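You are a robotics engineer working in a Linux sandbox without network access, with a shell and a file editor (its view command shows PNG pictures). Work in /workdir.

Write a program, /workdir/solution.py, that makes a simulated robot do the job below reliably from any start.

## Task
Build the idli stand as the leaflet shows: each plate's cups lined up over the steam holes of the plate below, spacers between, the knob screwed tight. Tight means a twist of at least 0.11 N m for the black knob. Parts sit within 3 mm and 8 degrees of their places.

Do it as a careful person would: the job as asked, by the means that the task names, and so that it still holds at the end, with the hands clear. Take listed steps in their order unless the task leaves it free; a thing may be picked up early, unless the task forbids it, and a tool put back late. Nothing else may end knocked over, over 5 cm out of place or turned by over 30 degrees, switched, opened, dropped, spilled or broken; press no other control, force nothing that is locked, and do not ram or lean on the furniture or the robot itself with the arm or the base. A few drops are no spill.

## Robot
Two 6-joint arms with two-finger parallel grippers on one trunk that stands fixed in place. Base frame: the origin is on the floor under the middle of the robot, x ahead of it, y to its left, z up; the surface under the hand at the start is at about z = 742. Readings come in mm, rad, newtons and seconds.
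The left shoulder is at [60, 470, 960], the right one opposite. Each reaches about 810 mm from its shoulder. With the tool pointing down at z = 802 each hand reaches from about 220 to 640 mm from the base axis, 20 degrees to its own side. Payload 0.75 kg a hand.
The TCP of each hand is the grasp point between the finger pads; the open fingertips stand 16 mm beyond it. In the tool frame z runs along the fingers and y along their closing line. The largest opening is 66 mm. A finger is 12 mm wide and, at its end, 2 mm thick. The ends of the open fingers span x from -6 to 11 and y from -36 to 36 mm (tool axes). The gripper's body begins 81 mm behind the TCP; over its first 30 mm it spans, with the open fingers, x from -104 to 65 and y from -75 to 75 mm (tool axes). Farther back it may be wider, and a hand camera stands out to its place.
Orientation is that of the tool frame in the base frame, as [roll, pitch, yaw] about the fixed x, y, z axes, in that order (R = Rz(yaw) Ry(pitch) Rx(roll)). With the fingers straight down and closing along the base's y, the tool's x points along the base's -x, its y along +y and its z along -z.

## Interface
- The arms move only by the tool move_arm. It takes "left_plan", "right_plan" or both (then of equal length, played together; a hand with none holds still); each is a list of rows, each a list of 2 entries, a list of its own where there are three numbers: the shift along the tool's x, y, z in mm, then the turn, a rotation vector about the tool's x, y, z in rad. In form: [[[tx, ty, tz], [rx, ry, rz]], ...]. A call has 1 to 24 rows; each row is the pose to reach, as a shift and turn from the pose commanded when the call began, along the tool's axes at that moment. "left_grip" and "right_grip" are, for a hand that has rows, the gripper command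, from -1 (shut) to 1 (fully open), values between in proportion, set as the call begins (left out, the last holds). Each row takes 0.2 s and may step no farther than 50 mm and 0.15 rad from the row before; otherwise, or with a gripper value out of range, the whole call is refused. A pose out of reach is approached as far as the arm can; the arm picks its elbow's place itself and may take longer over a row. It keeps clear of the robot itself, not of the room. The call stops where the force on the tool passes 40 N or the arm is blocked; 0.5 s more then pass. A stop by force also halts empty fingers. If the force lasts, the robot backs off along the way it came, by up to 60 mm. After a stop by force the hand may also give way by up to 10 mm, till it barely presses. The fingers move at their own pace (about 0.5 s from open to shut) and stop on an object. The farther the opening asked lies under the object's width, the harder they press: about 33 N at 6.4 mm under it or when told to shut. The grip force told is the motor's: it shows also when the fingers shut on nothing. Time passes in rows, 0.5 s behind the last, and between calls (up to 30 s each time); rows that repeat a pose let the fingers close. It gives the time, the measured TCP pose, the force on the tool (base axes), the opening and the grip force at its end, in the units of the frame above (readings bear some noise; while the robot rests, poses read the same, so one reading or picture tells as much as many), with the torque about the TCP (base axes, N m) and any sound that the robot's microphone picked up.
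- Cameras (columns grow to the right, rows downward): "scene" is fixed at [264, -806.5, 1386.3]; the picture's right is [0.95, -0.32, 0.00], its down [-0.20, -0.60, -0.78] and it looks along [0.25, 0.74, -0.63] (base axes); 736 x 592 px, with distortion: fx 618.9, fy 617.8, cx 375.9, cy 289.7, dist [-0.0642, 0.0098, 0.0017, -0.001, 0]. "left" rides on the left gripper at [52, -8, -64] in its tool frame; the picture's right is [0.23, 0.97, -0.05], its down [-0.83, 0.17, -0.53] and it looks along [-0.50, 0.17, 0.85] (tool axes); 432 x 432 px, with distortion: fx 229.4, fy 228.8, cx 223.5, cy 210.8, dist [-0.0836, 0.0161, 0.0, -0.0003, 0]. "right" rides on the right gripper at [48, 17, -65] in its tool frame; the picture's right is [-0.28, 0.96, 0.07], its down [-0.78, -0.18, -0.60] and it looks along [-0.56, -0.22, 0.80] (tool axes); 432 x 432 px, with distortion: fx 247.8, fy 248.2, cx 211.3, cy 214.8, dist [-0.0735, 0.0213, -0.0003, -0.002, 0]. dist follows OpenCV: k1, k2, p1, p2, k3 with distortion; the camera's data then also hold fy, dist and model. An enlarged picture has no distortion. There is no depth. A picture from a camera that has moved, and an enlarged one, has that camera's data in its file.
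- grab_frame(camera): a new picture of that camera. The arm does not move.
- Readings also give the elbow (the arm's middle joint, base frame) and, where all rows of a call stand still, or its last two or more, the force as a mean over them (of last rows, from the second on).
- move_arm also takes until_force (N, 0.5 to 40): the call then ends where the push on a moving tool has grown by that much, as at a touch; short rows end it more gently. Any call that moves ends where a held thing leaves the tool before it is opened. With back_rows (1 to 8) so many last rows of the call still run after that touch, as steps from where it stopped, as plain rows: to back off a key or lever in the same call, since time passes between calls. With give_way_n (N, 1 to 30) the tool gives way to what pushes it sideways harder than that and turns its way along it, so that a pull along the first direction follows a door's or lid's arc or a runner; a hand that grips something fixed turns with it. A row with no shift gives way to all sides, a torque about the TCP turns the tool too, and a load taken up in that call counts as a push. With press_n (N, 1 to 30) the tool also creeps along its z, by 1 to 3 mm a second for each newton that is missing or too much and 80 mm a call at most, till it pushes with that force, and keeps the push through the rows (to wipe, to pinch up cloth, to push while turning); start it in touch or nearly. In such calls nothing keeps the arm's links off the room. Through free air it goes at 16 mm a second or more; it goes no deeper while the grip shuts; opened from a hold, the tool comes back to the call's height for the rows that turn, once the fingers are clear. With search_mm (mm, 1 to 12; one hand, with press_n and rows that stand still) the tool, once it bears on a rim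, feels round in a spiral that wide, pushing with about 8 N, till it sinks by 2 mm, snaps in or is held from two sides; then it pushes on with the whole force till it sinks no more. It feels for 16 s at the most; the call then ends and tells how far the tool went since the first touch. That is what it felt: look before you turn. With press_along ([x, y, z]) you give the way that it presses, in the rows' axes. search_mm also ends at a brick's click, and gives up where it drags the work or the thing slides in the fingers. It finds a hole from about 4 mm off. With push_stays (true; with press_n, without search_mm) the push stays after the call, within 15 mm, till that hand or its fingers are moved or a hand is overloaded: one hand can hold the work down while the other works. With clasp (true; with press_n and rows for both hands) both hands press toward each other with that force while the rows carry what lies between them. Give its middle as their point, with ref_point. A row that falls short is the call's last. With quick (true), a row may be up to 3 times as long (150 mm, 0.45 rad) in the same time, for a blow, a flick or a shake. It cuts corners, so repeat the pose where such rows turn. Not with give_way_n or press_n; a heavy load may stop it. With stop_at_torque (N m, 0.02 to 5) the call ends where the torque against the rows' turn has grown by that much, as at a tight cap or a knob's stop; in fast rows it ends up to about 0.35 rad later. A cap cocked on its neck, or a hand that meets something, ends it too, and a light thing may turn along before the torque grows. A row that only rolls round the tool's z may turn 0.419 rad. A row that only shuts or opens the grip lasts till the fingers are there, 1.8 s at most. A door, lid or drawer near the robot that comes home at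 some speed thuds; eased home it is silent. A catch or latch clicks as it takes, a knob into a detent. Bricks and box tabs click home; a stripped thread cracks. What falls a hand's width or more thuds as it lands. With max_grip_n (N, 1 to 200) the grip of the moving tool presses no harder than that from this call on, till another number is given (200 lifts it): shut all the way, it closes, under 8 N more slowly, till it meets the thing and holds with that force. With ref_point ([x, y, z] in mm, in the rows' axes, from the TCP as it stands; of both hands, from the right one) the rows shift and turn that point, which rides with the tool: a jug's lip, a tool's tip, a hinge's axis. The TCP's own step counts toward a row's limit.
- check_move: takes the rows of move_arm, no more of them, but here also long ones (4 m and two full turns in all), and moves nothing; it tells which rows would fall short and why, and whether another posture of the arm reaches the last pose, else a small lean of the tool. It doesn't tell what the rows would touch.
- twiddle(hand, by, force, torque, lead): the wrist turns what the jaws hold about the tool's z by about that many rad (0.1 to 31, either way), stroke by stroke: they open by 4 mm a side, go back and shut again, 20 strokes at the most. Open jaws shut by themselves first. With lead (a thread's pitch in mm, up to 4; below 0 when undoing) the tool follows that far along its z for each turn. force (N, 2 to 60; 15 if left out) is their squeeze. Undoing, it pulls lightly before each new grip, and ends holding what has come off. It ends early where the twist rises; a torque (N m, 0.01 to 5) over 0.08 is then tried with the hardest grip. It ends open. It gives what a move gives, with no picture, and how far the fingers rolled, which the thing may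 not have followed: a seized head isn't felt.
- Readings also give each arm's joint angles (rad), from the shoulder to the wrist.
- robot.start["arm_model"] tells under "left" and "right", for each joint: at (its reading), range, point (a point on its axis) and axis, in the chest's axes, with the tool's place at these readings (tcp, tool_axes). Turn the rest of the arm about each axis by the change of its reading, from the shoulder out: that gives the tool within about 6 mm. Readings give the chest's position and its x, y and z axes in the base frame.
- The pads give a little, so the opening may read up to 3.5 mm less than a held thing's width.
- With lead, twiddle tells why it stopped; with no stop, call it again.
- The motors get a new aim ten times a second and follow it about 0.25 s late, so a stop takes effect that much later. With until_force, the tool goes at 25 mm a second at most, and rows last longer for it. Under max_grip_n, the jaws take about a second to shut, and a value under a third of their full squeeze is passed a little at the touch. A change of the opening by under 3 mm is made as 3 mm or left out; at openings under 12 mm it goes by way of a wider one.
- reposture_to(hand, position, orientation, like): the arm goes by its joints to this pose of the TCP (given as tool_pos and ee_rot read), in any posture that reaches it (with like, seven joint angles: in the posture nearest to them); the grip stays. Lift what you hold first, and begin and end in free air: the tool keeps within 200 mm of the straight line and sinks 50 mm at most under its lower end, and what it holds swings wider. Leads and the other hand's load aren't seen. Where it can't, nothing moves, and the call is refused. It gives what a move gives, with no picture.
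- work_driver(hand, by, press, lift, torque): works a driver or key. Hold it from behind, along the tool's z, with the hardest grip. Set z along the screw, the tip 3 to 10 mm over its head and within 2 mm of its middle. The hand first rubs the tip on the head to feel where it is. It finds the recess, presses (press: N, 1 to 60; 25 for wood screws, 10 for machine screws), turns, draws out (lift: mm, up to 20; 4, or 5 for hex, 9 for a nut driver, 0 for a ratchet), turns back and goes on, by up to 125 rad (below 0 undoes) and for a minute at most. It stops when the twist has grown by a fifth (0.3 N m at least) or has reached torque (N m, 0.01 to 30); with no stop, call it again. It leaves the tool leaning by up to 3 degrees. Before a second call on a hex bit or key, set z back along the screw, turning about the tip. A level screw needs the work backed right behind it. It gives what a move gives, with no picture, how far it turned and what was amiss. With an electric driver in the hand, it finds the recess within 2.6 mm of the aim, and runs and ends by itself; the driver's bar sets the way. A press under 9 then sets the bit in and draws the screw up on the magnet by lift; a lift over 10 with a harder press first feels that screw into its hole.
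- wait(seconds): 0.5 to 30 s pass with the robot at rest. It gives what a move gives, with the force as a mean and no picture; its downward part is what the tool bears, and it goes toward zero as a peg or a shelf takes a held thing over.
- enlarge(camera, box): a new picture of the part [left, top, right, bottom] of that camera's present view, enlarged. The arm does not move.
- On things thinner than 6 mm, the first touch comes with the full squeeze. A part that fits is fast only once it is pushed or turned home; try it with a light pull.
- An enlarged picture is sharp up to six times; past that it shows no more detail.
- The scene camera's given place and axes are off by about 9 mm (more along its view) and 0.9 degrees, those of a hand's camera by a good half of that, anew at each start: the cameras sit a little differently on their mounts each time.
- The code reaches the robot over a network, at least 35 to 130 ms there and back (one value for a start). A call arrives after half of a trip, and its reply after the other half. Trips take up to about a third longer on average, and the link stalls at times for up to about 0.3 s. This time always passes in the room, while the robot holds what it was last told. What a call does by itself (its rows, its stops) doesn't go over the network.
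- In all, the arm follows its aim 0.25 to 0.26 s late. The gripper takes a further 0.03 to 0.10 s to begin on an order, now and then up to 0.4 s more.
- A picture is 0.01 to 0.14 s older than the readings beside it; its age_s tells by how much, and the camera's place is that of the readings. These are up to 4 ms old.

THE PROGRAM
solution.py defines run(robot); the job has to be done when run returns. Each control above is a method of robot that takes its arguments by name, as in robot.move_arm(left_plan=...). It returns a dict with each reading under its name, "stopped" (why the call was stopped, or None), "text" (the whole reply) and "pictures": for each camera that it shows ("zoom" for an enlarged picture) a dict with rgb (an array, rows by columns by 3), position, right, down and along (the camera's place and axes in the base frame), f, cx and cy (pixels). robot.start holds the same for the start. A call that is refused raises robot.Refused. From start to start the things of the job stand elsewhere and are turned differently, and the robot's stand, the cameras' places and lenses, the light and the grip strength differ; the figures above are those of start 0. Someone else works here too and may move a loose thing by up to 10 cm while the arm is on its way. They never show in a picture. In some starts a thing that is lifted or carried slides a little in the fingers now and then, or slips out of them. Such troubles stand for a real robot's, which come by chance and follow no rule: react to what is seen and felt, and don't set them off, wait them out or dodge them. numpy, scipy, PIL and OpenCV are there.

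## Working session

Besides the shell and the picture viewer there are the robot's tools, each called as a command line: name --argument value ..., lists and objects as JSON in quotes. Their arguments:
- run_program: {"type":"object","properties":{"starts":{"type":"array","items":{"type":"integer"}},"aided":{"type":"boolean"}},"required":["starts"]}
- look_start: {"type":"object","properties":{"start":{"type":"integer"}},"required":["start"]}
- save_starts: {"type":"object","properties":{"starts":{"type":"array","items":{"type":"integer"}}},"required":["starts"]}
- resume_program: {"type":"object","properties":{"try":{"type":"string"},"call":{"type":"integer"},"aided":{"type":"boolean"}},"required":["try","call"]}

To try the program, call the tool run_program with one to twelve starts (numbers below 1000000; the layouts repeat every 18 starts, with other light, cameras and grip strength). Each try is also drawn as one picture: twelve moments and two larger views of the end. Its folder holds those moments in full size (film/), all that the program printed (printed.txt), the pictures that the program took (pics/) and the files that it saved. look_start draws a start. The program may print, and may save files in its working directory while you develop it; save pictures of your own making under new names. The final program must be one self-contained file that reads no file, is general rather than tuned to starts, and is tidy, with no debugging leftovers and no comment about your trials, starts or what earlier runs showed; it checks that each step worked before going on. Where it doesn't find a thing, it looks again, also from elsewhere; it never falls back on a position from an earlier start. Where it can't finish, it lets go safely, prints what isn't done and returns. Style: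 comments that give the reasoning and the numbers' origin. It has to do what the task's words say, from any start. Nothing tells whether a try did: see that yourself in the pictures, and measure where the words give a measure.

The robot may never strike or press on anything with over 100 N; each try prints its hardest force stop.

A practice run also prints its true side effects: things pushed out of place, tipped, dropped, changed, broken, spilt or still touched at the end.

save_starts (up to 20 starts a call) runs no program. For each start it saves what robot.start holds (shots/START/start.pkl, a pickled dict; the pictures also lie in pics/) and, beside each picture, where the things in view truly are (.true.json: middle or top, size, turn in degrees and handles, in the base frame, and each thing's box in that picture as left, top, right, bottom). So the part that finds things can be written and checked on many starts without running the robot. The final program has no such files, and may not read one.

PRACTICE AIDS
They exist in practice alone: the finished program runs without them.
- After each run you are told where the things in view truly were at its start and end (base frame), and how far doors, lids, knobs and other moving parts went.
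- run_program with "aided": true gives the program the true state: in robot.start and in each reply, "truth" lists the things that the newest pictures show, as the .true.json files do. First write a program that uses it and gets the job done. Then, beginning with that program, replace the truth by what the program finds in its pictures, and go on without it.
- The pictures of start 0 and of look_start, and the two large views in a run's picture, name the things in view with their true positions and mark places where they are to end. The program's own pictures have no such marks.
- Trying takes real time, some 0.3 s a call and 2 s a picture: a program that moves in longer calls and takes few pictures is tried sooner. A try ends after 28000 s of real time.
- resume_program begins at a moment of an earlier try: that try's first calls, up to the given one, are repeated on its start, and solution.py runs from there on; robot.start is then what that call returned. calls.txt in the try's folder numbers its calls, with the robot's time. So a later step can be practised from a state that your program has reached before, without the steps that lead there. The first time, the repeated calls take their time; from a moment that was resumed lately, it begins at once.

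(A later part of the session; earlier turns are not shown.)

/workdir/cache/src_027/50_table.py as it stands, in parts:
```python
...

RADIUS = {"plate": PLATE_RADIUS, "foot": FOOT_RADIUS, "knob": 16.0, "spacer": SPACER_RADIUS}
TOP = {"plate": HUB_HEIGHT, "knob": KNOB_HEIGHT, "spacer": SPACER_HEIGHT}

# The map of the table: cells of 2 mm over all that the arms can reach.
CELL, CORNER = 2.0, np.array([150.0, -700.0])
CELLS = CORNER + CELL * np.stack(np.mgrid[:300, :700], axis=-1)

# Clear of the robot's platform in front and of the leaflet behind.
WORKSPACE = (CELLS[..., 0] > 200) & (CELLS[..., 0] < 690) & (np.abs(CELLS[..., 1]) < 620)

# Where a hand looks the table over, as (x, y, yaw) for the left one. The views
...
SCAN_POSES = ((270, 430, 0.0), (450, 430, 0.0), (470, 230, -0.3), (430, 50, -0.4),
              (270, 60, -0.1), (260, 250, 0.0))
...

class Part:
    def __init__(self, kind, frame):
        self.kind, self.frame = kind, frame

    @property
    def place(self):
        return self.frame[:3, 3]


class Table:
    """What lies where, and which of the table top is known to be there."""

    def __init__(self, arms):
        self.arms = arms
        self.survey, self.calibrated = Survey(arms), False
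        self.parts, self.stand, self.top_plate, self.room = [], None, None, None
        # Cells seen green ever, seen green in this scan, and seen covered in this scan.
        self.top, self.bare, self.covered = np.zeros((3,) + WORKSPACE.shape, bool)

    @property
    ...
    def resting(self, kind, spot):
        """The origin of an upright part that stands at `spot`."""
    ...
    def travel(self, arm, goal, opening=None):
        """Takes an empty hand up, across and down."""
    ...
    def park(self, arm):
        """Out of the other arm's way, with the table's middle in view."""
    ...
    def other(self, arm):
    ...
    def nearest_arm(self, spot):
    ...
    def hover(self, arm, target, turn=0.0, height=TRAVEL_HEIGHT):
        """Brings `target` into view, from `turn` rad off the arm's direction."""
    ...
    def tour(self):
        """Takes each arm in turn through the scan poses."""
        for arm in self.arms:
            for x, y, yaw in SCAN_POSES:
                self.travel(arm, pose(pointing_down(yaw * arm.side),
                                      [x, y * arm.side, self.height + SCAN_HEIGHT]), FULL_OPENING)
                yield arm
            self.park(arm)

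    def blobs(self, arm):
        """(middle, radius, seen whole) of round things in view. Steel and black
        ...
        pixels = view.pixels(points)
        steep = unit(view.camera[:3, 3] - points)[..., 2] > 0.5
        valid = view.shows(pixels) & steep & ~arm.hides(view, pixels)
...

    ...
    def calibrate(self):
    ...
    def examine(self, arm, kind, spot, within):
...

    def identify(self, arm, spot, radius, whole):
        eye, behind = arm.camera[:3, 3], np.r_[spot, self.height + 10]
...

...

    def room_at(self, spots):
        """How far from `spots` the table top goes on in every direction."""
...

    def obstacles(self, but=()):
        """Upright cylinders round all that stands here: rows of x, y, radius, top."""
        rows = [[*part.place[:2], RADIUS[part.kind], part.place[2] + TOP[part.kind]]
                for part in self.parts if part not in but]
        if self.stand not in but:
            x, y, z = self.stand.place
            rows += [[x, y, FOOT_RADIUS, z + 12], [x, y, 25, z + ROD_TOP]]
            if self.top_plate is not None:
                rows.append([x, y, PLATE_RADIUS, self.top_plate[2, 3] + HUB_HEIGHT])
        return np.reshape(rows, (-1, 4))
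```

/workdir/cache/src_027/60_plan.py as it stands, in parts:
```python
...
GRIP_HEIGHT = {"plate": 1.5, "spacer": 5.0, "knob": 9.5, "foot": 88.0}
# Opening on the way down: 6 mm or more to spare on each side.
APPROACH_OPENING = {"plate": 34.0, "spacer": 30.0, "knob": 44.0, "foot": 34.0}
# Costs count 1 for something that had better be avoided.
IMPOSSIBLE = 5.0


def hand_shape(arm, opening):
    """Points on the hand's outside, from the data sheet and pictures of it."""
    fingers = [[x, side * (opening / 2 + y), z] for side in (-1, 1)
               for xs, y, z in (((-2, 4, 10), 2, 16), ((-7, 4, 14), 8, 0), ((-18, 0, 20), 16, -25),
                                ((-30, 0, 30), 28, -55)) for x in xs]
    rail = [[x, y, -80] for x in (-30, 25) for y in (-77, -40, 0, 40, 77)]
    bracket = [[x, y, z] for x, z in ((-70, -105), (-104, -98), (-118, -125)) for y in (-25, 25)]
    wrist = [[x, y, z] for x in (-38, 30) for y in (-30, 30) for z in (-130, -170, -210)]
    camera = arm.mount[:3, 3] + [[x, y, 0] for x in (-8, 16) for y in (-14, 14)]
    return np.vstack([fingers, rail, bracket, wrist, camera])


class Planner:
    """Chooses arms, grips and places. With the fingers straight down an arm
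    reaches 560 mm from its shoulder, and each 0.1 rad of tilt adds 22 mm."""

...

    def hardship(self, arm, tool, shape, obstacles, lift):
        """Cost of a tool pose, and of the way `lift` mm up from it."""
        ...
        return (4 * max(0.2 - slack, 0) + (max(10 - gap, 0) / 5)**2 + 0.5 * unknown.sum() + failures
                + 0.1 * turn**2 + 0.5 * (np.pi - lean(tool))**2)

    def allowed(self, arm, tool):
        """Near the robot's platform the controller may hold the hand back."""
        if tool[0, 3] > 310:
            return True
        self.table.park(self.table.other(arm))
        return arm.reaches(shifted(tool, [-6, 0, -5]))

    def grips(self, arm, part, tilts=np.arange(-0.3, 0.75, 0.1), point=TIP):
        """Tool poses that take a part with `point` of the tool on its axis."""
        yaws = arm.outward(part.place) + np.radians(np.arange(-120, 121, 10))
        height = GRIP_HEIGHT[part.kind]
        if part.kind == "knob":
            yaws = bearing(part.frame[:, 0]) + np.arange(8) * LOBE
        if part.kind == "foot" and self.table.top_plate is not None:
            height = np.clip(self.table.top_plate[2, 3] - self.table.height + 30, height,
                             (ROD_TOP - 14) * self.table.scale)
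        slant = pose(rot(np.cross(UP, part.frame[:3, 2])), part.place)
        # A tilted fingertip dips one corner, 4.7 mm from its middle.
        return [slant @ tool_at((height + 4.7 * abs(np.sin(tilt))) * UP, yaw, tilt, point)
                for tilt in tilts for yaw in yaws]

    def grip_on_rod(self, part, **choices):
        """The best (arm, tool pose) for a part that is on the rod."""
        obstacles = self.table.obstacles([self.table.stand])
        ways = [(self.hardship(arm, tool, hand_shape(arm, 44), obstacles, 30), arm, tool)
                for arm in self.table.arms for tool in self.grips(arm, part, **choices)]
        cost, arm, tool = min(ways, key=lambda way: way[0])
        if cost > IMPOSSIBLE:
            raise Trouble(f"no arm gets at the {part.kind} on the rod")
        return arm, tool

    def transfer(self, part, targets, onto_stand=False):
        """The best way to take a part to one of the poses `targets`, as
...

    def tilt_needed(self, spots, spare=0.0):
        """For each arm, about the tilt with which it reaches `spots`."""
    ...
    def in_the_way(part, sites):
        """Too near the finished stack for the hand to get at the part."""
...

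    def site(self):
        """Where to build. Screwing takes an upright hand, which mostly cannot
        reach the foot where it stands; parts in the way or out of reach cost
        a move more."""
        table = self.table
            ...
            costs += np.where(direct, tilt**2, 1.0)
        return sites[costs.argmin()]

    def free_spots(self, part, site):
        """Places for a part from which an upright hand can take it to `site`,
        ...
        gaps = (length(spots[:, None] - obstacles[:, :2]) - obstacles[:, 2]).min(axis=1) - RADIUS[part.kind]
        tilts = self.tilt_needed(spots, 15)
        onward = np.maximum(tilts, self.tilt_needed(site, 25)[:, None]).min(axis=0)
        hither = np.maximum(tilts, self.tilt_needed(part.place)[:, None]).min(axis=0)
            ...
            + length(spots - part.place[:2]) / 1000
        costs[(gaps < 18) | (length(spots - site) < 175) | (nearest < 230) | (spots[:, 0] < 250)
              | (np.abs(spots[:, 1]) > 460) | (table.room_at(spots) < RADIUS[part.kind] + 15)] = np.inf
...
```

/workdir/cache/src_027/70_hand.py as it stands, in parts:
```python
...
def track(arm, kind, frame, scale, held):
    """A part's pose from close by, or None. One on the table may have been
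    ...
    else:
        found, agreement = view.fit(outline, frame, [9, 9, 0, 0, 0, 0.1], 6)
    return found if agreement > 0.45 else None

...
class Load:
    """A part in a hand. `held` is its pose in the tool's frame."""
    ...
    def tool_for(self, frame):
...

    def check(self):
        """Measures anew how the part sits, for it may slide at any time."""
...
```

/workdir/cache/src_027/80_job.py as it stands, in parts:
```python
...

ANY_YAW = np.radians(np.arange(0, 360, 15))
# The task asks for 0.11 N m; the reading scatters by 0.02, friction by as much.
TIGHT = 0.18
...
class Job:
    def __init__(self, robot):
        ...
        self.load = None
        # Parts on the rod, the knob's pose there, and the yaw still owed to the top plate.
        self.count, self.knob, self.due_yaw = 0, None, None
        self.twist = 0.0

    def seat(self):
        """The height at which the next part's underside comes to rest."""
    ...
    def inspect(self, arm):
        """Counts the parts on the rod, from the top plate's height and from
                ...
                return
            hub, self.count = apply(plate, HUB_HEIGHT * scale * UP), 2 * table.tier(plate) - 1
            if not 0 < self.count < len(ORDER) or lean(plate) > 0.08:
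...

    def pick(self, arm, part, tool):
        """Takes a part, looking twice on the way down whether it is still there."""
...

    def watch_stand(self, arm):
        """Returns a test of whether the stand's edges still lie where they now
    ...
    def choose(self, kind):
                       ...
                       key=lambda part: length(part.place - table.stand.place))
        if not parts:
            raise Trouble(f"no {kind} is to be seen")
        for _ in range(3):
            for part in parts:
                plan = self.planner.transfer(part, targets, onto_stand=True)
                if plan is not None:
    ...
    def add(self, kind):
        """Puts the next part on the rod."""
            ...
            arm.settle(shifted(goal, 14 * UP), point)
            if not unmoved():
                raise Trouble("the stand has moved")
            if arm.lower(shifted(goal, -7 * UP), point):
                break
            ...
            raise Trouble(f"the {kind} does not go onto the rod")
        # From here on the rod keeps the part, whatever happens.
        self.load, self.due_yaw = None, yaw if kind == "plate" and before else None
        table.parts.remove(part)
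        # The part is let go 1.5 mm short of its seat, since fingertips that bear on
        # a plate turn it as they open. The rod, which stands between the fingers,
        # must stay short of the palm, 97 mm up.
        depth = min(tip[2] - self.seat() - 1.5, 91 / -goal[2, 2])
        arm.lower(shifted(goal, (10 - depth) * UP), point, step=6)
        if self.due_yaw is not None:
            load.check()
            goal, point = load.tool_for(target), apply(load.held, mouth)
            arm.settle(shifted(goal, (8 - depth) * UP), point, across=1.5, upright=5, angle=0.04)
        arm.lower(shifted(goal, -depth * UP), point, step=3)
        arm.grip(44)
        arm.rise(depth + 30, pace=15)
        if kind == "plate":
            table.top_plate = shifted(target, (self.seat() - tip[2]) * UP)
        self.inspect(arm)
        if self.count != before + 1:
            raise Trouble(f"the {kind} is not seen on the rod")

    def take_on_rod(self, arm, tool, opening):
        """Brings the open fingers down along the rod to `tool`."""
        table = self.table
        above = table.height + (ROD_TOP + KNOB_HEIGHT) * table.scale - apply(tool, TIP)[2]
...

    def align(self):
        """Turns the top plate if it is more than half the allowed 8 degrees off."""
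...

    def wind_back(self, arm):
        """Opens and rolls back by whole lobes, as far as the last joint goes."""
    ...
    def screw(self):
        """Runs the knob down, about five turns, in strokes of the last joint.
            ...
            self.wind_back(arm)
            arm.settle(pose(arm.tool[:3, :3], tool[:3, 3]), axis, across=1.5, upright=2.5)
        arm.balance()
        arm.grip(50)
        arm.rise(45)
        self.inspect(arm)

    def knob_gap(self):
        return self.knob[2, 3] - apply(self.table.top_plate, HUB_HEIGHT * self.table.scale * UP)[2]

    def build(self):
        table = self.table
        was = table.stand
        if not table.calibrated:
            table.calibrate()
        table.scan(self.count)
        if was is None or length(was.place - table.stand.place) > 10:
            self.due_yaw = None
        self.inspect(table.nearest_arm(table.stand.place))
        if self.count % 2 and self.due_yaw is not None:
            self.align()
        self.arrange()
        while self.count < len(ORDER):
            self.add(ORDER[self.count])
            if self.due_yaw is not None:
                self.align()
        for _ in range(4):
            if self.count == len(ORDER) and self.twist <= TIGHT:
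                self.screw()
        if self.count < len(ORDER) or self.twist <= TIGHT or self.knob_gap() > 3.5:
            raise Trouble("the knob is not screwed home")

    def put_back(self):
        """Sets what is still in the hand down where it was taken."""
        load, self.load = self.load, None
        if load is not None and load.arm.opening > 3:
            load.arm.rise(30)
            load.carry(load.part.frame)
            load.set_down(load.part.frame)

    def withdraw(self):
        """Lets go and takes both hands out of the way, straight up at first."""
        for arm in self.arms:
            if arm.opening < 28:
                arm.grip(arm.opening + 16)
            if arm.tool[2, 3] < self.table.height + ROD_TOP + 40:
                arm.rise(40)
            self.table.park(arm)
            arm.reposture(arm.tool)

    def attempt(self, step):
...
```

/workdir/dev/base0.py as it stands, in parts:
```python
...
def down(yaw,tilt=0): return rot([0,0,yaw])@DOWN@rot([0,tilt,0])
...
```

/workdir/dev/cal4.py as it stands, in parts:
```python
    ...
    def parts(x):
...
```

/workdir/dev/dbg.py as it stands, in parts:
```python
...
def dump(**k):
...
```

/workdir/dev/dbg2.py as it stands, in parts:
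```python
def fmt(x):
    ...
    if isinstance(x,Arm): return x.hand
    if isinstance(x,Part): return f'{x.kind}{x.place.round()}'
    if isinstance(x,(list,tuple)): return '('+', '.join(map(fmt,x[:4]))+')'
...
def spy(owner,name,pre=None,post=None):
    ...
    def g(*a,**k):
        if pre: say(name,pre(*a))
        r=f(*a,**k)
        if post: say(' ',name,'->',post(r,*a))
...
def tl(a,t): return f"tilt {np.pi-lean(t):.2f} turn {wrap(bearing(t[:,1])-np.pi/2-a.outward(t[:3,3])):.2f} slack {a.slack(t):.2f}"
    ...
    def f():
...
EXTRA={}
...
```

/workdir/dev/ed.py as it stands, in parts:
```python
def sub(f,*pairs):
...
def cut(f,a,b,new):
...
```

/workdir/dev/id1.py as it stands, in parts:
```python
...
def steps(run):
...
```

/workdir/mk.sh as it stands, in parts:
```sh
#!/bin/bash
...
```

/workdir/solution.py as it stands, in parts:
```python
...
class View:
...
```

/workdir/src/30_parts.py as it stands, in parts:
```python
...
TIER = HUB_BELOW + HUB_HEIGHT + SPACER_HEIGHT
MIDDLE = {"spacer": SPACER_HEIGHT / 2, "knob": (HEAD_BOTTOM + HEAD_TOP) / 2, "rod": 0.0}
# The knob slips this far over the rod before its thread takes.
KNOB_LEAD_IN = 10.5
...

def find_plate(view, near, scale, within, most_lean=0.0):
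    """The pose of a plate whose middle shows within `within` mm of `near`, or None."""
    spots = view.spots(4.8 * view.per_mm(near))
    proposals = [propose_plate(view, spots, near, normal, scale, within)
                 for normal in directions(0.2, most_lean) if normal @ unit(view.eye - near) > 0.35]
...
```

```bash
cd /workdir/dev; python - <<'E'
from ed import *
sub('30_parts.py','''MIDDLE = {"spacer": SPACER_HEIGHT / 2, "knob": (HEAD_BOTTOM + HEAD_TOP) / 2, "rod": 0.0}
''','''RADIUS = {"plate": PLATE_RADIUS, "foot": FOOT_RADIUS, "knob": 16.0, "spacer": SPACER_RADIUS}
MIDDLE = {"plate": 0.0, "foot": 0.0, "knob": (HEAD_BOTTOM + HEAD_TOP) / 2, "spacer": SPACER_HEIGHT / 2}
SMALL = ("spacer", "knob")
# Points on each part's outside, from rings of (radius, height). The foot may hold plates.
HULL = {kind: np.vstack([ring(radius, height, 8 + int(radius / 4))[:, 0] for radius, height in profile])
        for kind, profile in (("plate", ((8, HUB_HEIGHT), (25, -9), (42, -CUP_DEPTH), (58, -7), (74, 0), (74, 4))),
                              ("foot", ((10, 0), (32, 0), (FOOT_RADIUS, 0), (PLATE_RADIUS, 20))),
                              ("knob", ((NECK_RADIUS, 0), (15.5, HEAD_BOTTOM), (15.5, HEAD_TOP), (12.4, KNOB_HEIGHT))),
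                              ("spacer", ((SPACER_RADIUS, 0), (SPACER_RADIUS, SPACER_HEIGHT))))}
''','''def find_plate(view, near, scale, within, most_lean=0.0):
    """The pose of a plate whose middle shows within `within` mm of `near`, or None."""
    spots = view.spots(4.8 * view.per_mm(near))
''','''def find_plate(view, near, scale, within, most_lean=0.0, known=()):
    """The pose of a plate other than the `known` ones whose middle shows within
    `within` mm of `near`, or None."""
    spots = view.spots(4.8 * view.per_mm(near))
    for frame in known:
        gaps = length(spots[:, None] - view.pixels(apply(frame, HOLES * scale)))
        spots = spots[gaps.min(axis=1) > 4 * view.per_mm(near)]
''')

sub('50_table.py','''RADIUS = {"plate": PLATE_RADIUS, "foot": FOOT_RADIUS, "knob": 16.0, "spacer": SPACER_RADIUS}
TOP = {"plate": HUB_HEIGHT, "knob": KNOB_HEIGHT, "spacer": SPACER_HEIGHT}

''','','''class Part:
    def __init__(self, kind, frame):
        self.kind, self.frame = kind, frame

    @property
    def place(self):
        return self.frame[:3, 3]
''','''class Part:
    """A part counts as `fallen` unless it stands upright on the bare table."""

    def __init__(self, kind, frame, fallen=False):
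        self.kind, self.frame, self.fallen = kind, frame, fallen

    @property
    def place(self):
        return self.frame[:3, 3]

    @property
    def middle(self):
        return apply(self.frame, MIDDLE[self.kind] * UP)
''','''        self.parts, self.stand, self.top_plate, self.room = [], None, None, None
''','''        self.parts, self.stand, self.top_plate, self.room = [], None, None, None
        # How far the stand may have been moved unseen, and where a search begins.
        self.stand_doubt, self.lost_at = 0.0, CELLS[WORKSPACE].mean(axis=0)
''','''        for arm in self.arms:
            for x, y, yaw in SCAN_POSES:''','''        for arm in self.arms:
            self.park(self.other(arm))
            for x, y, yaw in SCAN_POSES:''','''                yield arm
            self.park(arm)
''','''                yield arm
        self.park(self.arms[-1])
''','view.camera[:3, 3] - points','view.eye - points')
cut('50_table.py','    def identify(','    def room_at(','''    def note(self, kind, frame):
        """Adds a part that has been seen. A plate's height and lean are measured to
        2 mm and 0.05 rad at the worst, a small part's to 3 mm and 0.2 rad."""
        if all(length(frame[:3, 3] - known.place) > 8 for known in self.parts):
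            rest = pose(rot_z(bearing(frame[:, 0])), self.resting(kind, frame[:3, 3]))
            fallen = frame[2, 3] > rest[2, 3] + 3.5 or lean(frame) > (0.25 if kind in SMALL else 0.06) \\
                or any(length(known.place - rest[:3, 3]) < 0.85 * RADIUS[known.kind] for known in self.parts)
            self.parts.append(Part(kind, frame if fallen else rest, fallen))

    def note_plate(self, arm, spot, within):
        # A plate may lie on the table or 110 mm up the rod: search from half way.
        behind = self.resting("plate", spot)
        sight = behind - arm.camera[:3, 3]
        near = behind + 45 * sight / sight[2]
        view = arm.look(near, PLATE_RADIUS + within - 10)
        frame = find_plate(view, near, self.scale, within, 1.2,
                           [part.frame for part in self.parts if part.kind == "plate"])
        if frame is not None:
            self.note("plate", frame if self.on_rod(frame) else side_up(view, frame, self.scale))

    def note_parts(self, arm):
        """Tells the things in view apart by their size, and looks closer at each new one."""
        eye = arm.camera[:3, 3]
        for spot, radius, whole in self.blobs(arm):
            sight = unit(self.resting("plate", spot) - eye)
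            if any(length(np.cross(sight, part.middle - eye)) < RADIUS[part.kind] + 4 for part in self.parts):
                continue
            for kind in ("foot", "knob", "spacer"):
                if whole and 0.6 < radius / RADIUS[kind] < (1.1 if kind == "foot" else 1.4):
                    frame = self.examine(arm, kind, spot, 8 + RADIUS[kind] / 4)
                    if frame is not None:
                        self.note(kind, frame)
                        break
            else:
                if radius > 40:
                    self.note_plate(arm, spot, 45)

    def tier(self, plate):
        """Which plate on the rod one at this height is, counted from 1."""
        return ((plate[2, 3] - self.height) / self.scale - COLLAR_TOP - HUB_BELOW) / TIER + 1

    def on_rod(self, plate):
        """A plate on the rod is level, but tips by 0.15 rad when another leans on it."""
        unmoved = self.stand is not None and length(plate[:2, 3] - self.stand.place[:2]) < 10
        tier = self.tier(plate)
        return tier > 0.8 and abs(wrap(tier, 1)) < 0.15 and lean(plate) < (0.2 if unmoved else 0.08)

    def stand_seen(self):
        """What shows of the stand, its highest plate or its foot, and how many plates it holds."""
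        shown = [(part, 0) for part in self.parts if part.kind == "foot"] \\
            + [(part, round(self.tier(part.frame))) for part in self.parts
               if part.kind == "plate" and self.on_rod(part.frame)]
        return max(shown, key=lambda each: each[1], default=(None, 0))

    def loose_parts(self):
        stand, _ = self.stand_seen()
        return [part for part in self.parts if stand is None or length((part.place - stand.place)[:2]) > 8]

    def missing(self, count):
        """The kinds still to be looked for. A fallen part may hide others, so
        with one in sight it is dealt with first."""
        (stand, plates), loose = self.stand_seen(), self.loose_parts()
        if any(part.fallen for part in loose):
            return set()
        wanted = Counter(ORDER[max(count, 2 * plates - 1):]) - Counter(part.kind for part in loose)
        return set(wanted) | ({"plate"} if stand is None else set())

    def unexplained(self, visited, covered):
        """The middle of a patch that never showed bare table and holds no known
        part; with `covered`, of one that is seen not to be bare, amid table."""
        reach = np.min([length(CELLS - arm.chain.shoulder[:2]) for arm in self.arms], axis=0)
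        patches = WORKSPACE & (reach < 740) & ~self.bare
        for spot, radius in visited + [(part.place[:2], RADIUS[part.kind] + 4) for part in self.parts]:
            patches &= length(CELLS - spot) > radius
        if covered:
            patches &= self.covered & ndimage.binary_fill_holes(self.bare | ~self.covered)
        depth = CELL * ndimage.distance_transform_edt(patches)
        promise = np.where(depth > 4, depth - length(CELLS - self.lost_at) / 5, -np.inf)
        return CELLS[np.unravel_index(promise.argmax(), depth.shape)] if depth.max() > 4 else None

    def hiding_places(self, count):
        """Groups of places where a missing thing may be, the likeliest first."""
        visited = []
        for covered in (True, False):
            for _ in range(8):
                spot = self.unexplained(visited, covered)
                if spot is not None:
                    visited.append((spot, 30 if covered else 60))
                    yield [self.resting("plate", spot)]
            if covered and self.missing(count) & set(SMALL):
                # On steel a small part makes no patch. Six windows cover a plate.
                for part in sorted(self.parts, key=lambda part: length(part.place[:2] - self.lost_at)):
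                    if part.kind not in SMALL:
                        yield apply(part.frame, ring(0.6 * RADIUS[part.kind], 7 + 8 * (part.kind == "foot"), 6)[:, 0])

    def search(self, places, count):
        """Looks at a group of places from three sides."""
        middle, known, views = np.mean(places, axis=0), len(self.parts), []
        arm, kinds = self.nearest_arm(middle), self.missing(count)
        for turn in (0.0, 0.8, -0.8):
            self.hover(arm, middle, turn)
            self.note_parts(arm)
            if "plate" in kinds:
                self.note_plate(arm, middle, 75)
            if len(self.parts) > known:
                return
            views.append([arm.look(place, 50) for place in places])
        window = np.mgrid[-34:35, -34:35, -10:11:2].reshape(3, -1).T
        for place, sides in zip(places, zip(*views)):
            candidates = place + window[length(window[:, :2]) <= 34]
            # A plate's hub looks much like a spacer.
            for part in self.parts:
                candidates = candidates[length((candidates - part.place)[:, :2]) > 14]
            for kind in kinds & set(SMALL):
                frame, agreement = find_fallen(sides, kind, candidates, self.scale)
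                if agreement > 0.45:
                    self.note(kind, frame)
                    return

    def scan(self, count):
        """Finds the stand and the loose parts, `count` parts being on the rod."""
        self.parts = []
        self.bare[:] = self.covered[:] = False
        for arm in self.tour():
            self.note_parts(arm)
        for places in self.hiding_places(count):
            if not self.missing(count):
                break
            self.search(places, count)
        (stand, plates), self.parts = self.stand_seen(), self.loose_parts()
        if stand is not None:
            self.stand = Part("foot", pose(np.eye(3), self.resting("foot", stand.place)))
            self.top_plate = stand.frame if plates else None
        elif self.stand is None or not any(part.fallen and length(part.place - self.stand.place) < 180
                                           for part in self.parts):
            # Only a part that has fallen on the stand accounts for its not showing.
            raise Trouble("the stand is not to be seen")
        self.stand_doubt = 0.0
        self.room = CELL * ndimage.distance_transform_edt(
            np.pad(ndimage.binary_fill_holes(self.top), 1))[1:-1, 1:-1]

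''')
cut('50_table.py','    def obstacles(',None,'''    def obstacles(self, but=()):
        """Upright cylinders round all that stands here: rows of x, y, radius, top."""
        rows = []
        for part in self.parts:
            if part not in but:
                hull = apply(part.frame, HULL[part.kind])
                rows.append([*part.middle[:2], length((hull - part.middle)[:, :2]).max(), hull[:, 2].max()])
        if self.stand not in but:
            sizes = [(FOOT_RADIUS, self.height + 12), (10, self.height + ROD_TOP * self.scale)]
            if self.top_plate is not None:
                sizes.append((PLATE_RADIUS, self.top_plate[2, 3] + 5))
            rows += [[*self.stand.place[:2], radius + self.stand_doubt, top] for radius, top in sizes]
        return np.reshape(rows, (-1, 4))
''')

sub('60_plan.py','"spacer": 30.0','"spacer": 28.0','6 mm or more to spare','5 mm or more to spare','''IMPOSSIBLE = 5.0
''','''IMPOSSIBLE = 5.0
ANY_YAW = np.radians(np.arange(0, 360, 15))
# Let go at this lean, a part rocks back upright: it would topple from 0.84 and 0.56 rad.
SAFE_LEAN = {"spacer": 0.35, "knob": 0.2}
''')
cut('60_plan.py','def hand_shape','class Planner','''def hand_shape(arm, opening):
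    """Points on the hand's outside, from the data sheet and pictures of it."""
    fingers = [[x, side * (opening / 2 + y), z] for side in (-1, 1)
               for xs, ys, z in (((-2, 4, 10), (2,), 16), ((-7, 4, 14), (8,), 0), ((-18, 0, 20), (2, 16), -25),
                                 ((-30, -15, 0, 15, 30), (2, 15, 28), -55)) for x in xs for y in ys]
    rail = [[x, y, -80] for x in np.linspace(-30, 25, 5) for y in np.linspace(-77, 77, 11)]
    bracket = [[x, y, z] for x, z in ((-50, -110), (-70, -105), (-87, -100), (-104, -98), (-118, -125))
               for y in (-25, -8, 8, 25)]
    wrist = [[x, y, z] for x in (-38, 30) for y in (-30, 30) for z in (-130, -170, -210)]
    camera = arm.mount[:3, 3] + [[x, y, 0] for x in (-8, 4, 16) for y in (-14, 0, 14)]
    return np.vstack([fingers, rail, bracket, wrist, camera])


''')
cut('60_plan.py','    def allowed','    def grip_on_rod','''    def allowed(self, arm, tool):
        """Near the robot's platform the controller may hold the hand back."""
        if min(tool[0, 3], apply(tool, -120 * UP)[0] + 30) > 310:
            return True
        self.table.park(self.table.other(arm))
        return arm.reaches(shifted(tool, [-6, 0, -5]))

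    def grips(self, arm, part, tilts=np.arange(-0.3, 0.75, 0.1), point=TIP):
        """Tool poses that take a part across its axis, with `point` of the tool on it."""
        axis, height = part.frame[:3, 2], GRIP_HEIGHT[part.kind]
        yaws = arm.outward(part.place) + np.radians(np.arange(-120, 121, 10))
        if part.kind == "knob":
            yaws = bearing(part.frame[:, 0]) + np.arange(8) * LOBE
        if part.kind == "foot" and self.table.top_plate is not None:
            height = np.clip(self.table.top_plate[2, 3] - self.table.height + 30, height,
                             (ROD_TOP - 14) * self.table.scale)
        if part.fallen:
            tilts = np.arange(-0.7, 0.75, 0.1)
        if part.fallen and part.kind in SMALL:
            if length(axis[:2]) > 0.25:
                yaws = bearing(axis) + np.array([0, np.pi])
            # The tips go 0.4 of the radius past the middle, clear of what the part lies on.
            return [tool_at(part.middle, yaw, tilt, point - 0.4 * RADIUS[part.kind] * UP)
                    for tilt in tilts for yaw in yaws]
        slant = pose(slanted(axis) @ rot_z(-bearing(axis)), part.place)
        # A tilted fingertip dips one corner, 4.7 mm from its middle.
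        return [slant @ tool_at((height + 4.7 * abs(np.sin(tilt))) * UP, yaw, tilt, point)
                for tilt in tilts for yaw in yaws]

''')
sub('60_plan.py','''                + 0.1 * turn**2 + 0.5 * (np.pi - lean(tool))**2)''','''                + 0.1 * turn**2 + 0.5 * (np.pi - lean(tool))**2 + 4 * tool[2, 1]**2)''')
cut('60_plan.py','    def transfer','    def tilt_needed','''    def holds(self, part):
        """The ways to take a part, as (cost, arm, tool pose), the best first."""
        obstacles = self.table.obstacles([part])
        # The fingertips have to come close to whatever the part lies on.
        under = (length(obstacles[:, :2] - part.middle[:2]) < obstacles[:, 2] - 5) \\
            & (obstacles[:, 3] < part.middle[2] + 15)
        obstacles[under, 3] = np.minimum(obstacles[under, 3], part.middle[2] - 16)
        ways = []
        for arm in self.table.arms:
            shape = hand_shape(arm, APPROACH_OPENING[part.kind])
            ways += [(self.hardship(arm, tool, shape, obstacles, 90), arm, tool) for tool in self.grips(arm, part)]
        return sorted((way for way in ways if way[0] < IMPOSSIBLE), key=lambda way: way[0])

    def transfer(self, part, holds, targets, onto_stand=False):
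        """The best of `holds` for taking a part to one of the poses `targets`, as
        (arm, tool pose at the part, the part's new pose), or None. On the table a
        part's turn about its own axis is free, and the fingers stay level."""
        table, best, least = self.table, None, IMPOSSIBLE
        obstacles = table.obstacles([part, table.stand] if onto_stand else [part])
        for cost, arm, tool in holds:
            if cost > least:
                break
            frame, across, axis = part.frame, tool[:3, 1], part.frame[:3, 2]
            if not onto_stand:
                ahead = unit(np.cross(across, axis))
                frame = pose(np.column_stack([ahead, np.cross(axis, ahead), axis]), part.place)
            goals = [target @ inverse(frame) @ tool for target in targets]
            shape = hand_shape(arm, APPROACH_OPENING[part.kind])
            total, goal = min(((cost + self.hardship(arm, goal, shape, obstacles, 35), goal) for goal in goals),
                              key=lambda way: way[0])
            if total < least and self.allowed(arm, tool) and self.allowed(arm, goal):
                best, least = (arm, tool, goal @ inverse(tool) @ part.frame), total
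        return best

    def to_table(self, part, holds, spots):
        """Like `transfer`, to the first of `spots` that can be reached. The hand
        tilts by only 0.75 rad each way, so a toppled part is let go at a lean. One
        that cannot be stood up from where it lies is laid down in a better place."""
        stages = [[0.0]]
        if part.kind in SMALL and lean(part.frame) > 0.9:
            standing, lying = np.clip(lean(part.frame) - [0.9, 2.4], 0, SAFE_LEAN[part.kind]) + [0, np.pi / 2]
            ends = (0, np.pi) if part.kind == "spacer" else (0,)
            stages = [[end + sign * standing for end in ends for sign in (-1, 1)], [-lying, lying]]
        for leans, spot in itertools.product(stages, spots):
            targets = []
            for tilt in leans:
                place = np.r_[spot, self.table.height - self.table.scale * (HULL[part.kind] @ rot_y(tilt)[2]).min()]
                targets += [pose(rot_z(yaw) @ rot_y(tilt), place) for yaw in ANY_YAW]
            plan = self.transfer(part, holds, targets)
            if plan is not None:
                return plan
        return None

''')
sub('60_plan.py','''    def site(self):
        """Where to build. Screwing takes an upright hand, which mostly cannot
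        reach the foot where it stands; parts in the way or out of reach cost
        a move more."""''','''    def site(self, shun=None):
        """Where to build, 150 mm or more from the place `shun`. Screwing takes an
        upright hand, which mostly cannot reach the foot where it stands; parts in
        the way or out of reach cost a move more."""''','''        return sites[costs.argmin()]
''','''        if shun is not None:
            costs += np.maximum(150 - length(sites - shun[:2]), 0)
        return sites[costs.argmin()]
''','''        tilts = self.tilt_needed(spots, 15)
''','''        # Standing a part up may take fingers that point back towards the shoulder.
        tilts = self.tilt_needed(spots, 180 if lean(part.frame) > 0.9 else 15)
''','''(length(spots - site) < 175)''','''(length(spots - site) < 175 + table.stand_doubt)''')

sub('70_hand.py','''        found, agreement = view.fit(outline, frame, [9, 9, 0, 0, 0, 0.1], 6)
''','''        spread = [9, 9, 2, 0.02, 0.02, 0.1] if kind == "plate" else [9, 9, 0, 0, 0, 0.1]
        found, agreement = view.fit(outline, frame, spread, 6)
''')
cut('70_hand.py','    def check(',None,'''    def measure(self):
        """Looks how the part sits, for it may slide at any time; False if it is not made out."""
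        frame = track(self.arm, self.part.kind, self.frame, self.table.scale, held=True)
        if frame is not None:
            self.held = inverse(self.arm.tool) @ frame
        return frame is not None

    def check(self):
        kind = self.part.kind
        if self.arm.opening < 3:
            raise Trouble(f"the {kind} is not in the hand")
        # Of a toppled part the fingers may hide too much.
        if kind != "foot" and not self.measure() and not (kind in SMALL and self.part.fallen):
            raise Trouble(f"the {kind} does not sit in the hand as it should")

    def carry(self, target):
        """To 20 to 45 mm above `target`. The load stays as low as what lies on
        its way allows, so that it has not far to fall should it slip."""
        arm, obstacles = self.arm, self.table.obstacles([self.part])
        tools = [arm.tool] + arm.path(arm.tool, self.tool_for(target), 12.0)
        shape = np.vstack([hand_shape(arm, arm.opening), apply(self.held, HULL[self.part.kind])])
        levels = []
        for tool in tools:
            points = apply(tool, shape)
            near = length(points[:, None, :2] - obstacles[:, :2]) < obstacles[:, 2] + 25
            floors = np.where(near, obstacles[:, 3], 0).max(axis=1, initial=self.table.height)
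            levels.append(tool[2, 3] + (floors - points[:, 2]).max())
        # One climb and one descent, with 25 mm for the sag and 17 to spare.
        levels = np.minimum(np.maximum.accumulate(levels), np.maximum.accumulate(levels[::-1])[::-1])
        levels = ndimage.maximum_filter1d(levels, 5) + 42
        arm.go(*[shifted(tool, (level - tool[2, 3]) * UP) for tool, level in zip(tools, levels)], pace=18)

    def set_down(self, target):
        """Lowers the part until the table bears it, and lets go."""
        arm, goal = self.arm, self.tool_for(target)
        arm.settle(shifted(goal, 14 * UP), across=2, upright=4)
        arm.lower(shifted(goal, -UP), step=3)
        self.part.frame = pose(rot_z(bearing(self.frame[:, 0])), self.table.resting(self.part.kind, self.frame[:3, 3]))
        arm.grip(APPROACH_OPENING[self.part.kind])
        arm.rise(70)
''')

sub('80_job.py','''ANY_YAW = np.radians(np.arange(0, 360, 15))
''','''# The task allows 8 degrees; a plate's turn is measured to 1.
MOST_TURN = np.radians(5)
''','''        # Parts on the rod, the knob's pose there, and the yaw still owed to the top plate.
        self.count, self.knob, self.due_yaw = 0, None, None
        self.twist = 0.0
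''','''        # Parts on the rod, and the knob's pose and twist there.
        self.count, self.knob, self.twist = 0, None, 0.0
''','''2 * table.tier(plate) - 1''','''2 * round(table.tier(plate)) - 1''')
cut('80_job.py','    def pick(','    def watch_stand','''    def turn_errors(self, arm):
        """(agreement, angle) for each plate on the rod but the lowest: how far it is
        from lining up with the one below, as the parked arm sees it from the side."""
        table, errors = self.table, []
        table.park(arm)
        view = arm.look((table.top_plate[:3, 3] + table.stand.place + COLLAR_TOP * UP) / 2, PLATE_RADIUS + 20)
        above, _ = best_fit(view, "plate", [table.top_plate], table.scale, [9, 9, 2, 0.01, 0.01, 0.01], 4)
        for _ in range((self.count - 1) // 2):
            below, agreement = find_covered(view, above, table.scale)
            errors.append((agreement, abs(wrap(bearing(above[:, 0]) - bearing(below[:, 0]) - THIRD / 2, THIRD))))
            above = below
        return errors

    def lined_up(self):
        """Whether all cups lie over steam holes. In doubt the other arm looks too."""
        if self.count < 3:
            return True
        near, far = sorted(self.arms, key=lambda arm: length(arm.tool[:3, 3] - self.table.stand.place))
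        errors = self.turn_errors(far)
        if any(agreement < 0.35 or angle > MOST_TURN for agreement, angle in errors):
            errors = map(max, errors, self.turn_errors(near))
        return all(agreement < 0.3 or angle <= MOST_TURN for agreement, angle in errors)

    def pick(self, arm, part, tool):
        """Takes a part, after a last look from close by whether it is still there."""
        table, kind = self.table, part.kind
        grip = inverse(part.frame) @ tool
        if kind == "foot" and not any(loose.fallen for loose in table.parts):
            self.inspect(arm)
        table.park(table.other(arm))
        table.travel(arm, shifted(part.frame @ grip, (80 if kind == "foot" else 45) * UP), APPROACH_OPENING[kind])
        if kind != "foot":
            seen = track(arm, kind, part.frame, table.scale, held=False)
            if seen is None and not (kind in SMALL and part.fallen):
                self.planner.failed_grips.append(tool)
                raise Trouble(f"a {kind} is not seen where it was")
            part.frame = part.frame if seen is None else seen
        tool = part.frame @ grip
        arm.settle(shifted(tool, (55 if kind == "foot" else 20) * UP), across=2, upright=5)
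        arm.lower(tool, step=3.5)
        if length(apply(arm.tool, TIP) - apply(tool, TIP)) > 4:
            self.planner.failed_grips.append(tool)
            raise Trouble(f"the hand does not get to a {kind}")
        arm.grip(0)
        self.load = Load(table, arm, part)
        arm.rise(20, pace=5)
        self.load.check()

    def deliver(self, target):
        self.load.carry(target)
        self.load.check()
        self.load.set_down(target)
        self.load = None

    def move(self, part, spots):
        """Puts a part, or the stand, on one of `spots`, and returns the arm that did."""
        plan = self.planner.to_table(part, self.planner.holds(part), spots)
        if plan is None:
            if part is not self.table.stand:
                self.uncover(part.middle)
            raise Trouble(f"no arm can move the {part.kind} from where it is")
        arm, tool, target = plan
        self.pick(arm, part, tool)
        self.deliver(target)
        return arm

    def uncover(self, place):
        """Parts the stand from what lies too close to it to be seen or taken."""
        table = self.table
        gap = length((place - table.stand.place)[:2])
        if self.count % 2 and gap < PLATE_RADIUS and place[2] > table.top_plate[2, 3] - 6:
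            self.take_off()
        elif gap < 170:
            self.arrange(self.planner.site(shun=place))

    def arrange(self, site):
        """Clears a site and puts the stand there."""
        table = self.table
        for part in table.parts:
            if self.planner.in_the_way(part, site) and not part.fallen:
                self.move(part, self.planner.free_spots(part, site))
        if length(site - table.stand.place[:2]) > 0:
            self.inspect(self.move(table.stand, [site]))

    def tidy(self):
        """Looks the table over, and stands up what has fallen, from the top down."""
        table = self.table
        for _ in range(6):
            table.scan(self.count)
            fallen = [part for part in table.parts if part.fallen]
            if not fallen:
                return
            part = max(fallen, key=lambda part: part.middle[2])
            self.move(part, self.planner.free_spots(part, table.stand.place[:2]))
        raise Trouble("a part does not stay upright")

''')
sub('80_job.py','''        if not parts:
            raise''','''        if not parts:
            # A small part can roll in under the lowest plate.
            if kind in SMALL:
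                self.uncover(table.stand.place)
            raise''','''self.planner.transfer(part, targets, onto_stand=True)''','''self.planner.transfer(part, self.planner.holds(part), targets, onto_stand=True)''',
'''            if not unmoved():
''','''            if not unmoved():
                table.stand_doubt = 100.0
''')
cut('80_job.py','        # From here on the rod keeps','    def take_on_rod','''        # The part is let go 1.5 mm short of its seat, since fingertips that bear on
        # a plate turn it as they open. The rod, which stands between the fingers,
        # must stay short of the palm, 97 mm up.
        depth = min(tip[2] - self.seat() - 1.5, 91 / -goal[2, 2])
        if kind == "plate":
            table.top_plate = shifted(target, (self.seat() - tip[2]) * UP)
        # From here on the rod keeps the part, whatever happens.
        self.load, self.count = None, before + 1
        table.parts.remove(part)
        arm.lower(shifted(goal, (10 - depth) * UP), point, step=6)
        if kind == "plate" and before and load.measure():
            goal, point = load.tool_for(target), apply(load.held, mouth)
            arm.settle(shifted(goal, (8 - depth) * UP), point, across=1.5, upright=5, angle=0.04)
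        arm.lower(shifted(goal, -depth * UP), point, step=3)
        arm.grip(44)
        arm.rise(depth + 30, pace=15)
        self.inspect(arm)
        if self.count != before + 1:
            raise Trouble(f"the {kind} is not seen on the rod")

''')
cut('80_job.py','    def align(','    def wind_back','''    def take_off(self):
        """Lifts the top plate or spacer off the rod and puts it on the table."""
        table, kind = self.table, ORDER[self.count - 1]
        part = Part(kind, shifted(table.top_plate, (kind == "spacer") * HUB_HEIGHT * table.scale * UP))
        plan = self.planner.to_table(part, self.planner.holds(part),
                                     self.planner.free_spots(part, table.stand.place[:2]))
        if plan is None:
            raise Trouble(f"no arm can take the {kind} off the rod")
        arm, tool, target = plan
        self.take_on_rod(arm, tool, APPROACH_OPENING[kind])
        arm.grip(0)
        load, tool = Load(table, arm, part), arm.tool
        for lift in np.arange(8, table.height + ROD_TOP * table.scale + 25 - part.place[2], 8):
            arm.settle(shifted(tool, lift * UP), across=1.5, upright=5)
        self.load, self.count = load, self.count - 1
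        table.parts.append(part)
        if kind == "plate":
            table.top_plate = shifted(table.top_plate, -TIER * table.scale * UP) if self.count else None
        load.check()
        self.deliver(target)
        self.inspect(arm)

''')
sub('80_job.py','''            arm.settle(pose(arm.tool[:3, :3], tool[:3, 3]), axis, across=1.5, upright=2.5)
''','''            upright = pointing_down(bearing(arm.tool[:, 1]) - np.pi / 2)
            arm.settle(pose(upright, tool[:3, 3]), axis, across=1.5, upright=2.5, angle=0.02)
''','''        arm.rise(45)
        self.inspect(arm)
''','''        arm.rise(45)
        self.inspect(arm)
        # The stop at a torque has left the command known only to some mm.
        arm.reposture(arm.tool)
''')
cut('80_job.py','    def build(','    def withdraw','''    def build(self):
        table = self.table
        if not table.calibrated:
            table.calibrate()
        self.tidy()
        self.inspect(table.nearest_arm(table.stand.place))
        self.arrange(self.planner.site())
        for _ in range(3 * len(ORDER)):
            if self.count == len(ORDER):
                break
            if self.lined_up():
                self.add(ORDER[self.count])
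            else:
                self.take_off()
        for _ in range(4):
            if self.count == len(ORDER) and self.twist <= TIGHT:
                self.screw()
        if self.count < len(ORDER) or self.twist <= TIGHT or self.knob_gap() > 3.5:
            raise Trouble("the knob is not screwed home")
        if not self.lined_up():
            raise Trouble("a plate has turned under the knob")

    def put_back(self):
        """Sets what is still in the hand down near where it was taken."""
        load, self.load = self.load, None
        if load is None:
            return
        arm, part = load.arm, load.part
        self.table.lost_at = arm.tool[:2, 3]
        if arm.opening > 3:
            spots = [part.place[:2]]
            if part.kind != "foot":
                spots = self.planner.free_spots(part, self.table.stand.place[:2]) + spots
            arm.rise(30)
            part.frame = load.frame
            plan = self.planner.to_table(part, [(0.0, arm, arm.tool)], spots)
            target = pose(part.frame[:3, :3], self.table.resting(part.kind, spots[-1])) if plan is None else plan[2]
            load.carry(target)
            load.set_down(target)

''')
E
sed -i "/spy(Job,'align'/d" dbg2.py
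cat >> dbg2.py <<'E'
spy(Job,'take_off',lambda s:'=========== ')
spy(Job,'uncover',lambda s,p:str(p))
spy(Job,'turn_errors',None,lambda r,s,a:a.hand+' '+' '.join('%.2f/%.1f'%(x,np.degrees(y)) for x,y in r))
spy(globals(),'find_fallen',None,lambda r,v,k,*a:f"{k} {r[1]:.2f} {r[0][:3,3].round()} lean {lean(r[0]):.2f}")
spy(Table,'note',lambda s,k,f:f"{k} {f[:3,3].round(1)} lean {lean(f):.2f}")
spy(Planner,'to_table',None,lambda r,s,p,h,sp:f"holds {len(h)} best {h[0][0] if h else 0:.2f} spots {len(sp)} "+('None' if r is None else f"{r[0].hand} {tl(r[0],r[1])} -> {r[2][:3,3].round()} lean {lean(r[2]):.2f} {tl(r[0],r[2]@inverse(p.frame)@r[1])}"))
E
sed -i "s/return f'{x.kind}{x.place.round()}'/return f'{x.kind}{x.place.round()}'+'!'*int(x.fallen)/; s/r=f(\*a,\*\*k)\$/r=f(*a,**k)/" dbg2.py
cd ..; ./mk.sh dev/dbg.py dev/dbg2.py; python -m pyflakes solution.py 2>&1 | head; for s in 0:377.4 10:430.3 6:545.9 12:690.1; do awk -v t=${s#*:} '$2>t-3 && $2<t+2' runs/025_start${s%:*}/calls.txt | tr '\n' ';'; echo; done; for s in 7 9 13 5 2; do tail -1 runs/026_start$s/calls.txt; done
```

```text
2076 solution.py
python3.13: No module named pyflakes
344 377.4 s move_arm;345 379.0 s move_arm;
428 428.3 s move_arm;429 428.4 s enlarge;430 430.3 s move_arm;431 431.9 s move_arm;
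513 543.6 s move_arm;514 545.9 s move_arm;515 547.5 s move_arm;
633 690.1 s move_arm;
229 256.7 s reposture_to
205 242.8 s reposture_to
170 192.0 s move_arm
304 357.3 s reposture_to
154 184.4 s move_arm
```

```bash
cd /workdir/dev; cat > rs.py <<'E'
# rs.py RUN CALL : prepares /workdir/cache/resume.pkl and builds solution.py for resume_program
import sys,pickle,re,os,numpy as np
run,call=sys.argv[1],int(sys.argv[2]); d='/workdir/runs/'+run
t=float([l.split()[1] for l in open(d+'/calls.txt') if l.split()[0]==str(call)][0])
D=pickle.load(open(d+'/log.pkl','rb')); D.pop('views')
S=D.get('resumed') or dict(count=0,place=None,yaw=0,lost=None)
for l in open(d+'/printed.txt'):
    m=re.match(r'(\d+)s .*inspect -> \w+ count (\d) \[([^\]]*)\](?:.*yaw (\S+))?',l)
    if m and int(m[1])<=t: S.update(count=int(m[2]),place=np.array(m[3].split(),float),yaw=np.radians(float(m[4] or 0)))
for l in open(d+'/steps.txt'):
    if 'left the tool' in l and float(l.split()[0])<=t: S['lost']=np.array(re.search(r'tip \[([^\]]*)\]',l)[1].split(),float)[:2]
D['resumed']=S; print(S); pickle.dump(D,open('/workdir/cache/resume.pkl','wb'))
os.system('/workdir/mk.sh dev/dbg.py dev/dbg2.py dev/resume.py '+' '.join(sys.argv[3:]))
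E
cat > resume.py <<'E'

_D=pickle.load(open('/workdir/cache/resume.pkl','rb')); EXTRA['resumed']=_D['resumed']
_init2=Job.__init__
def _rinit(J,r):
    _init2(J,r); T=J.table; S=_D['resumed']
    T.survey.scale,T.survey.table,T.room,T.calibrated=_D['scale'],_D['table'],_D.get('room'),True; now=r.wait(seconds=.5)
    if T.room is not None: T.top=T.room>0
    for a,x in zip(J.arms,_D['arms']):
        a.zero_errors,a.base,a.mount,_=x; a.read(now); a.command=shifted(a.reading,8*UP)
    J.count=S['count']
    if S['place'] is not None:
        T.stand=Part('foot',pose(np.eye(3),T.resting('foot',S['place'])))
        if J.count: T.top_plate=pose(rot_z(S['yaw']),S['place'])
    if S['lost'] is not None: T.lost_at=S['lost']
    J.withdraw()
Job.__init__=_rinit
_run2=run
def run(robot):
    class R:
        start=_D['start']
        def __getattr__(s,n): return getattr(robot,n)
    _run2(R())
E
cat > pr.sh <<'E'
#!/bin/bash
# pr.sh RUN [regex] : the main events
grep -E "${2:-=====|-----|Trouble|scan ->|find_fallen|to_table|unexplained|uncover|turn_errors|Error|File|screw ->|done|built}" /workdir/runs/$1*/printed.txt -h | sed -E 's/ +/ /g; s/\. / /g; s/\.\]/]/g; s/=+/=/' | cut -c1-${3:-230}
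E
chmod +x pr.sh; python rs.py 025_start6 514
```

```text
2098 solution.py
{'count': 4, 'place': array([391.36, -73.39, 787.  ]), 'yaw': np.float64(1.5236724369910497), 'lost': array([378.7, -35.2])}
```

resume_program --try "025_start6" --call 514 --aided true

```text
start 6: the program ran to its end; ended at 2934 s after 2433 calls; force stops 0; side effects: none; picture: runs/028_start6/film.png
truly, at the start (base frame, mm): idli stand foot middle [364.0, -107.0, 801.0], turned -88.0 degrees; idli plate middle [504.0, 86.0, 747.0], turned -100.0 degrees; steel spacer middle [279.0, 26.0, 745.0], turned -68.0 degrees; idli plate middle [456.0, -269.0, 747.0], turned -46.0 degrees; steel spacer middle [389.0, 52.0, 745.0], turned -138.0 degrees; idli plate middle [307.0, 197.0, 747.0], turned 23.0 degrees; steel spacer middle [243.0, -158.0, 745.0], turned 83.0 degrees; idli plate middle [331.0, -397.0, 747.0], turned -78.0 degrees; black knob middle [241.0, -86.0, 750.0], turned -45.0 degrees; leaflet middle [739.0, -57.0, 866.0], turned -74.0 degrees
truly, at the end (base frame, mm): idli stand foot middle [391.0, -72.0, 801.0], turned -97.0 degrees; idli plate middle [391.0, -71.0, 760.0], turned -131.0 degrees; steel spacer middle [392.0, -71.0, 831.0], turned -126.0 degrees; idli plate middle [392.0, -71.0, 840.0], turned -74.0 degrees; steel spacer middle [390.0, -71.0, 777.0], turned -138.0 degrees; idli plate middle [391.0, -71.0, 814.0], turned -133.0 degrees; idli plate middle [391.0, -72.0, 787.0], turned -72.0 degrees; black knob middle [391.0, -72.0, 863.0], turned -9.0 degrees
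```

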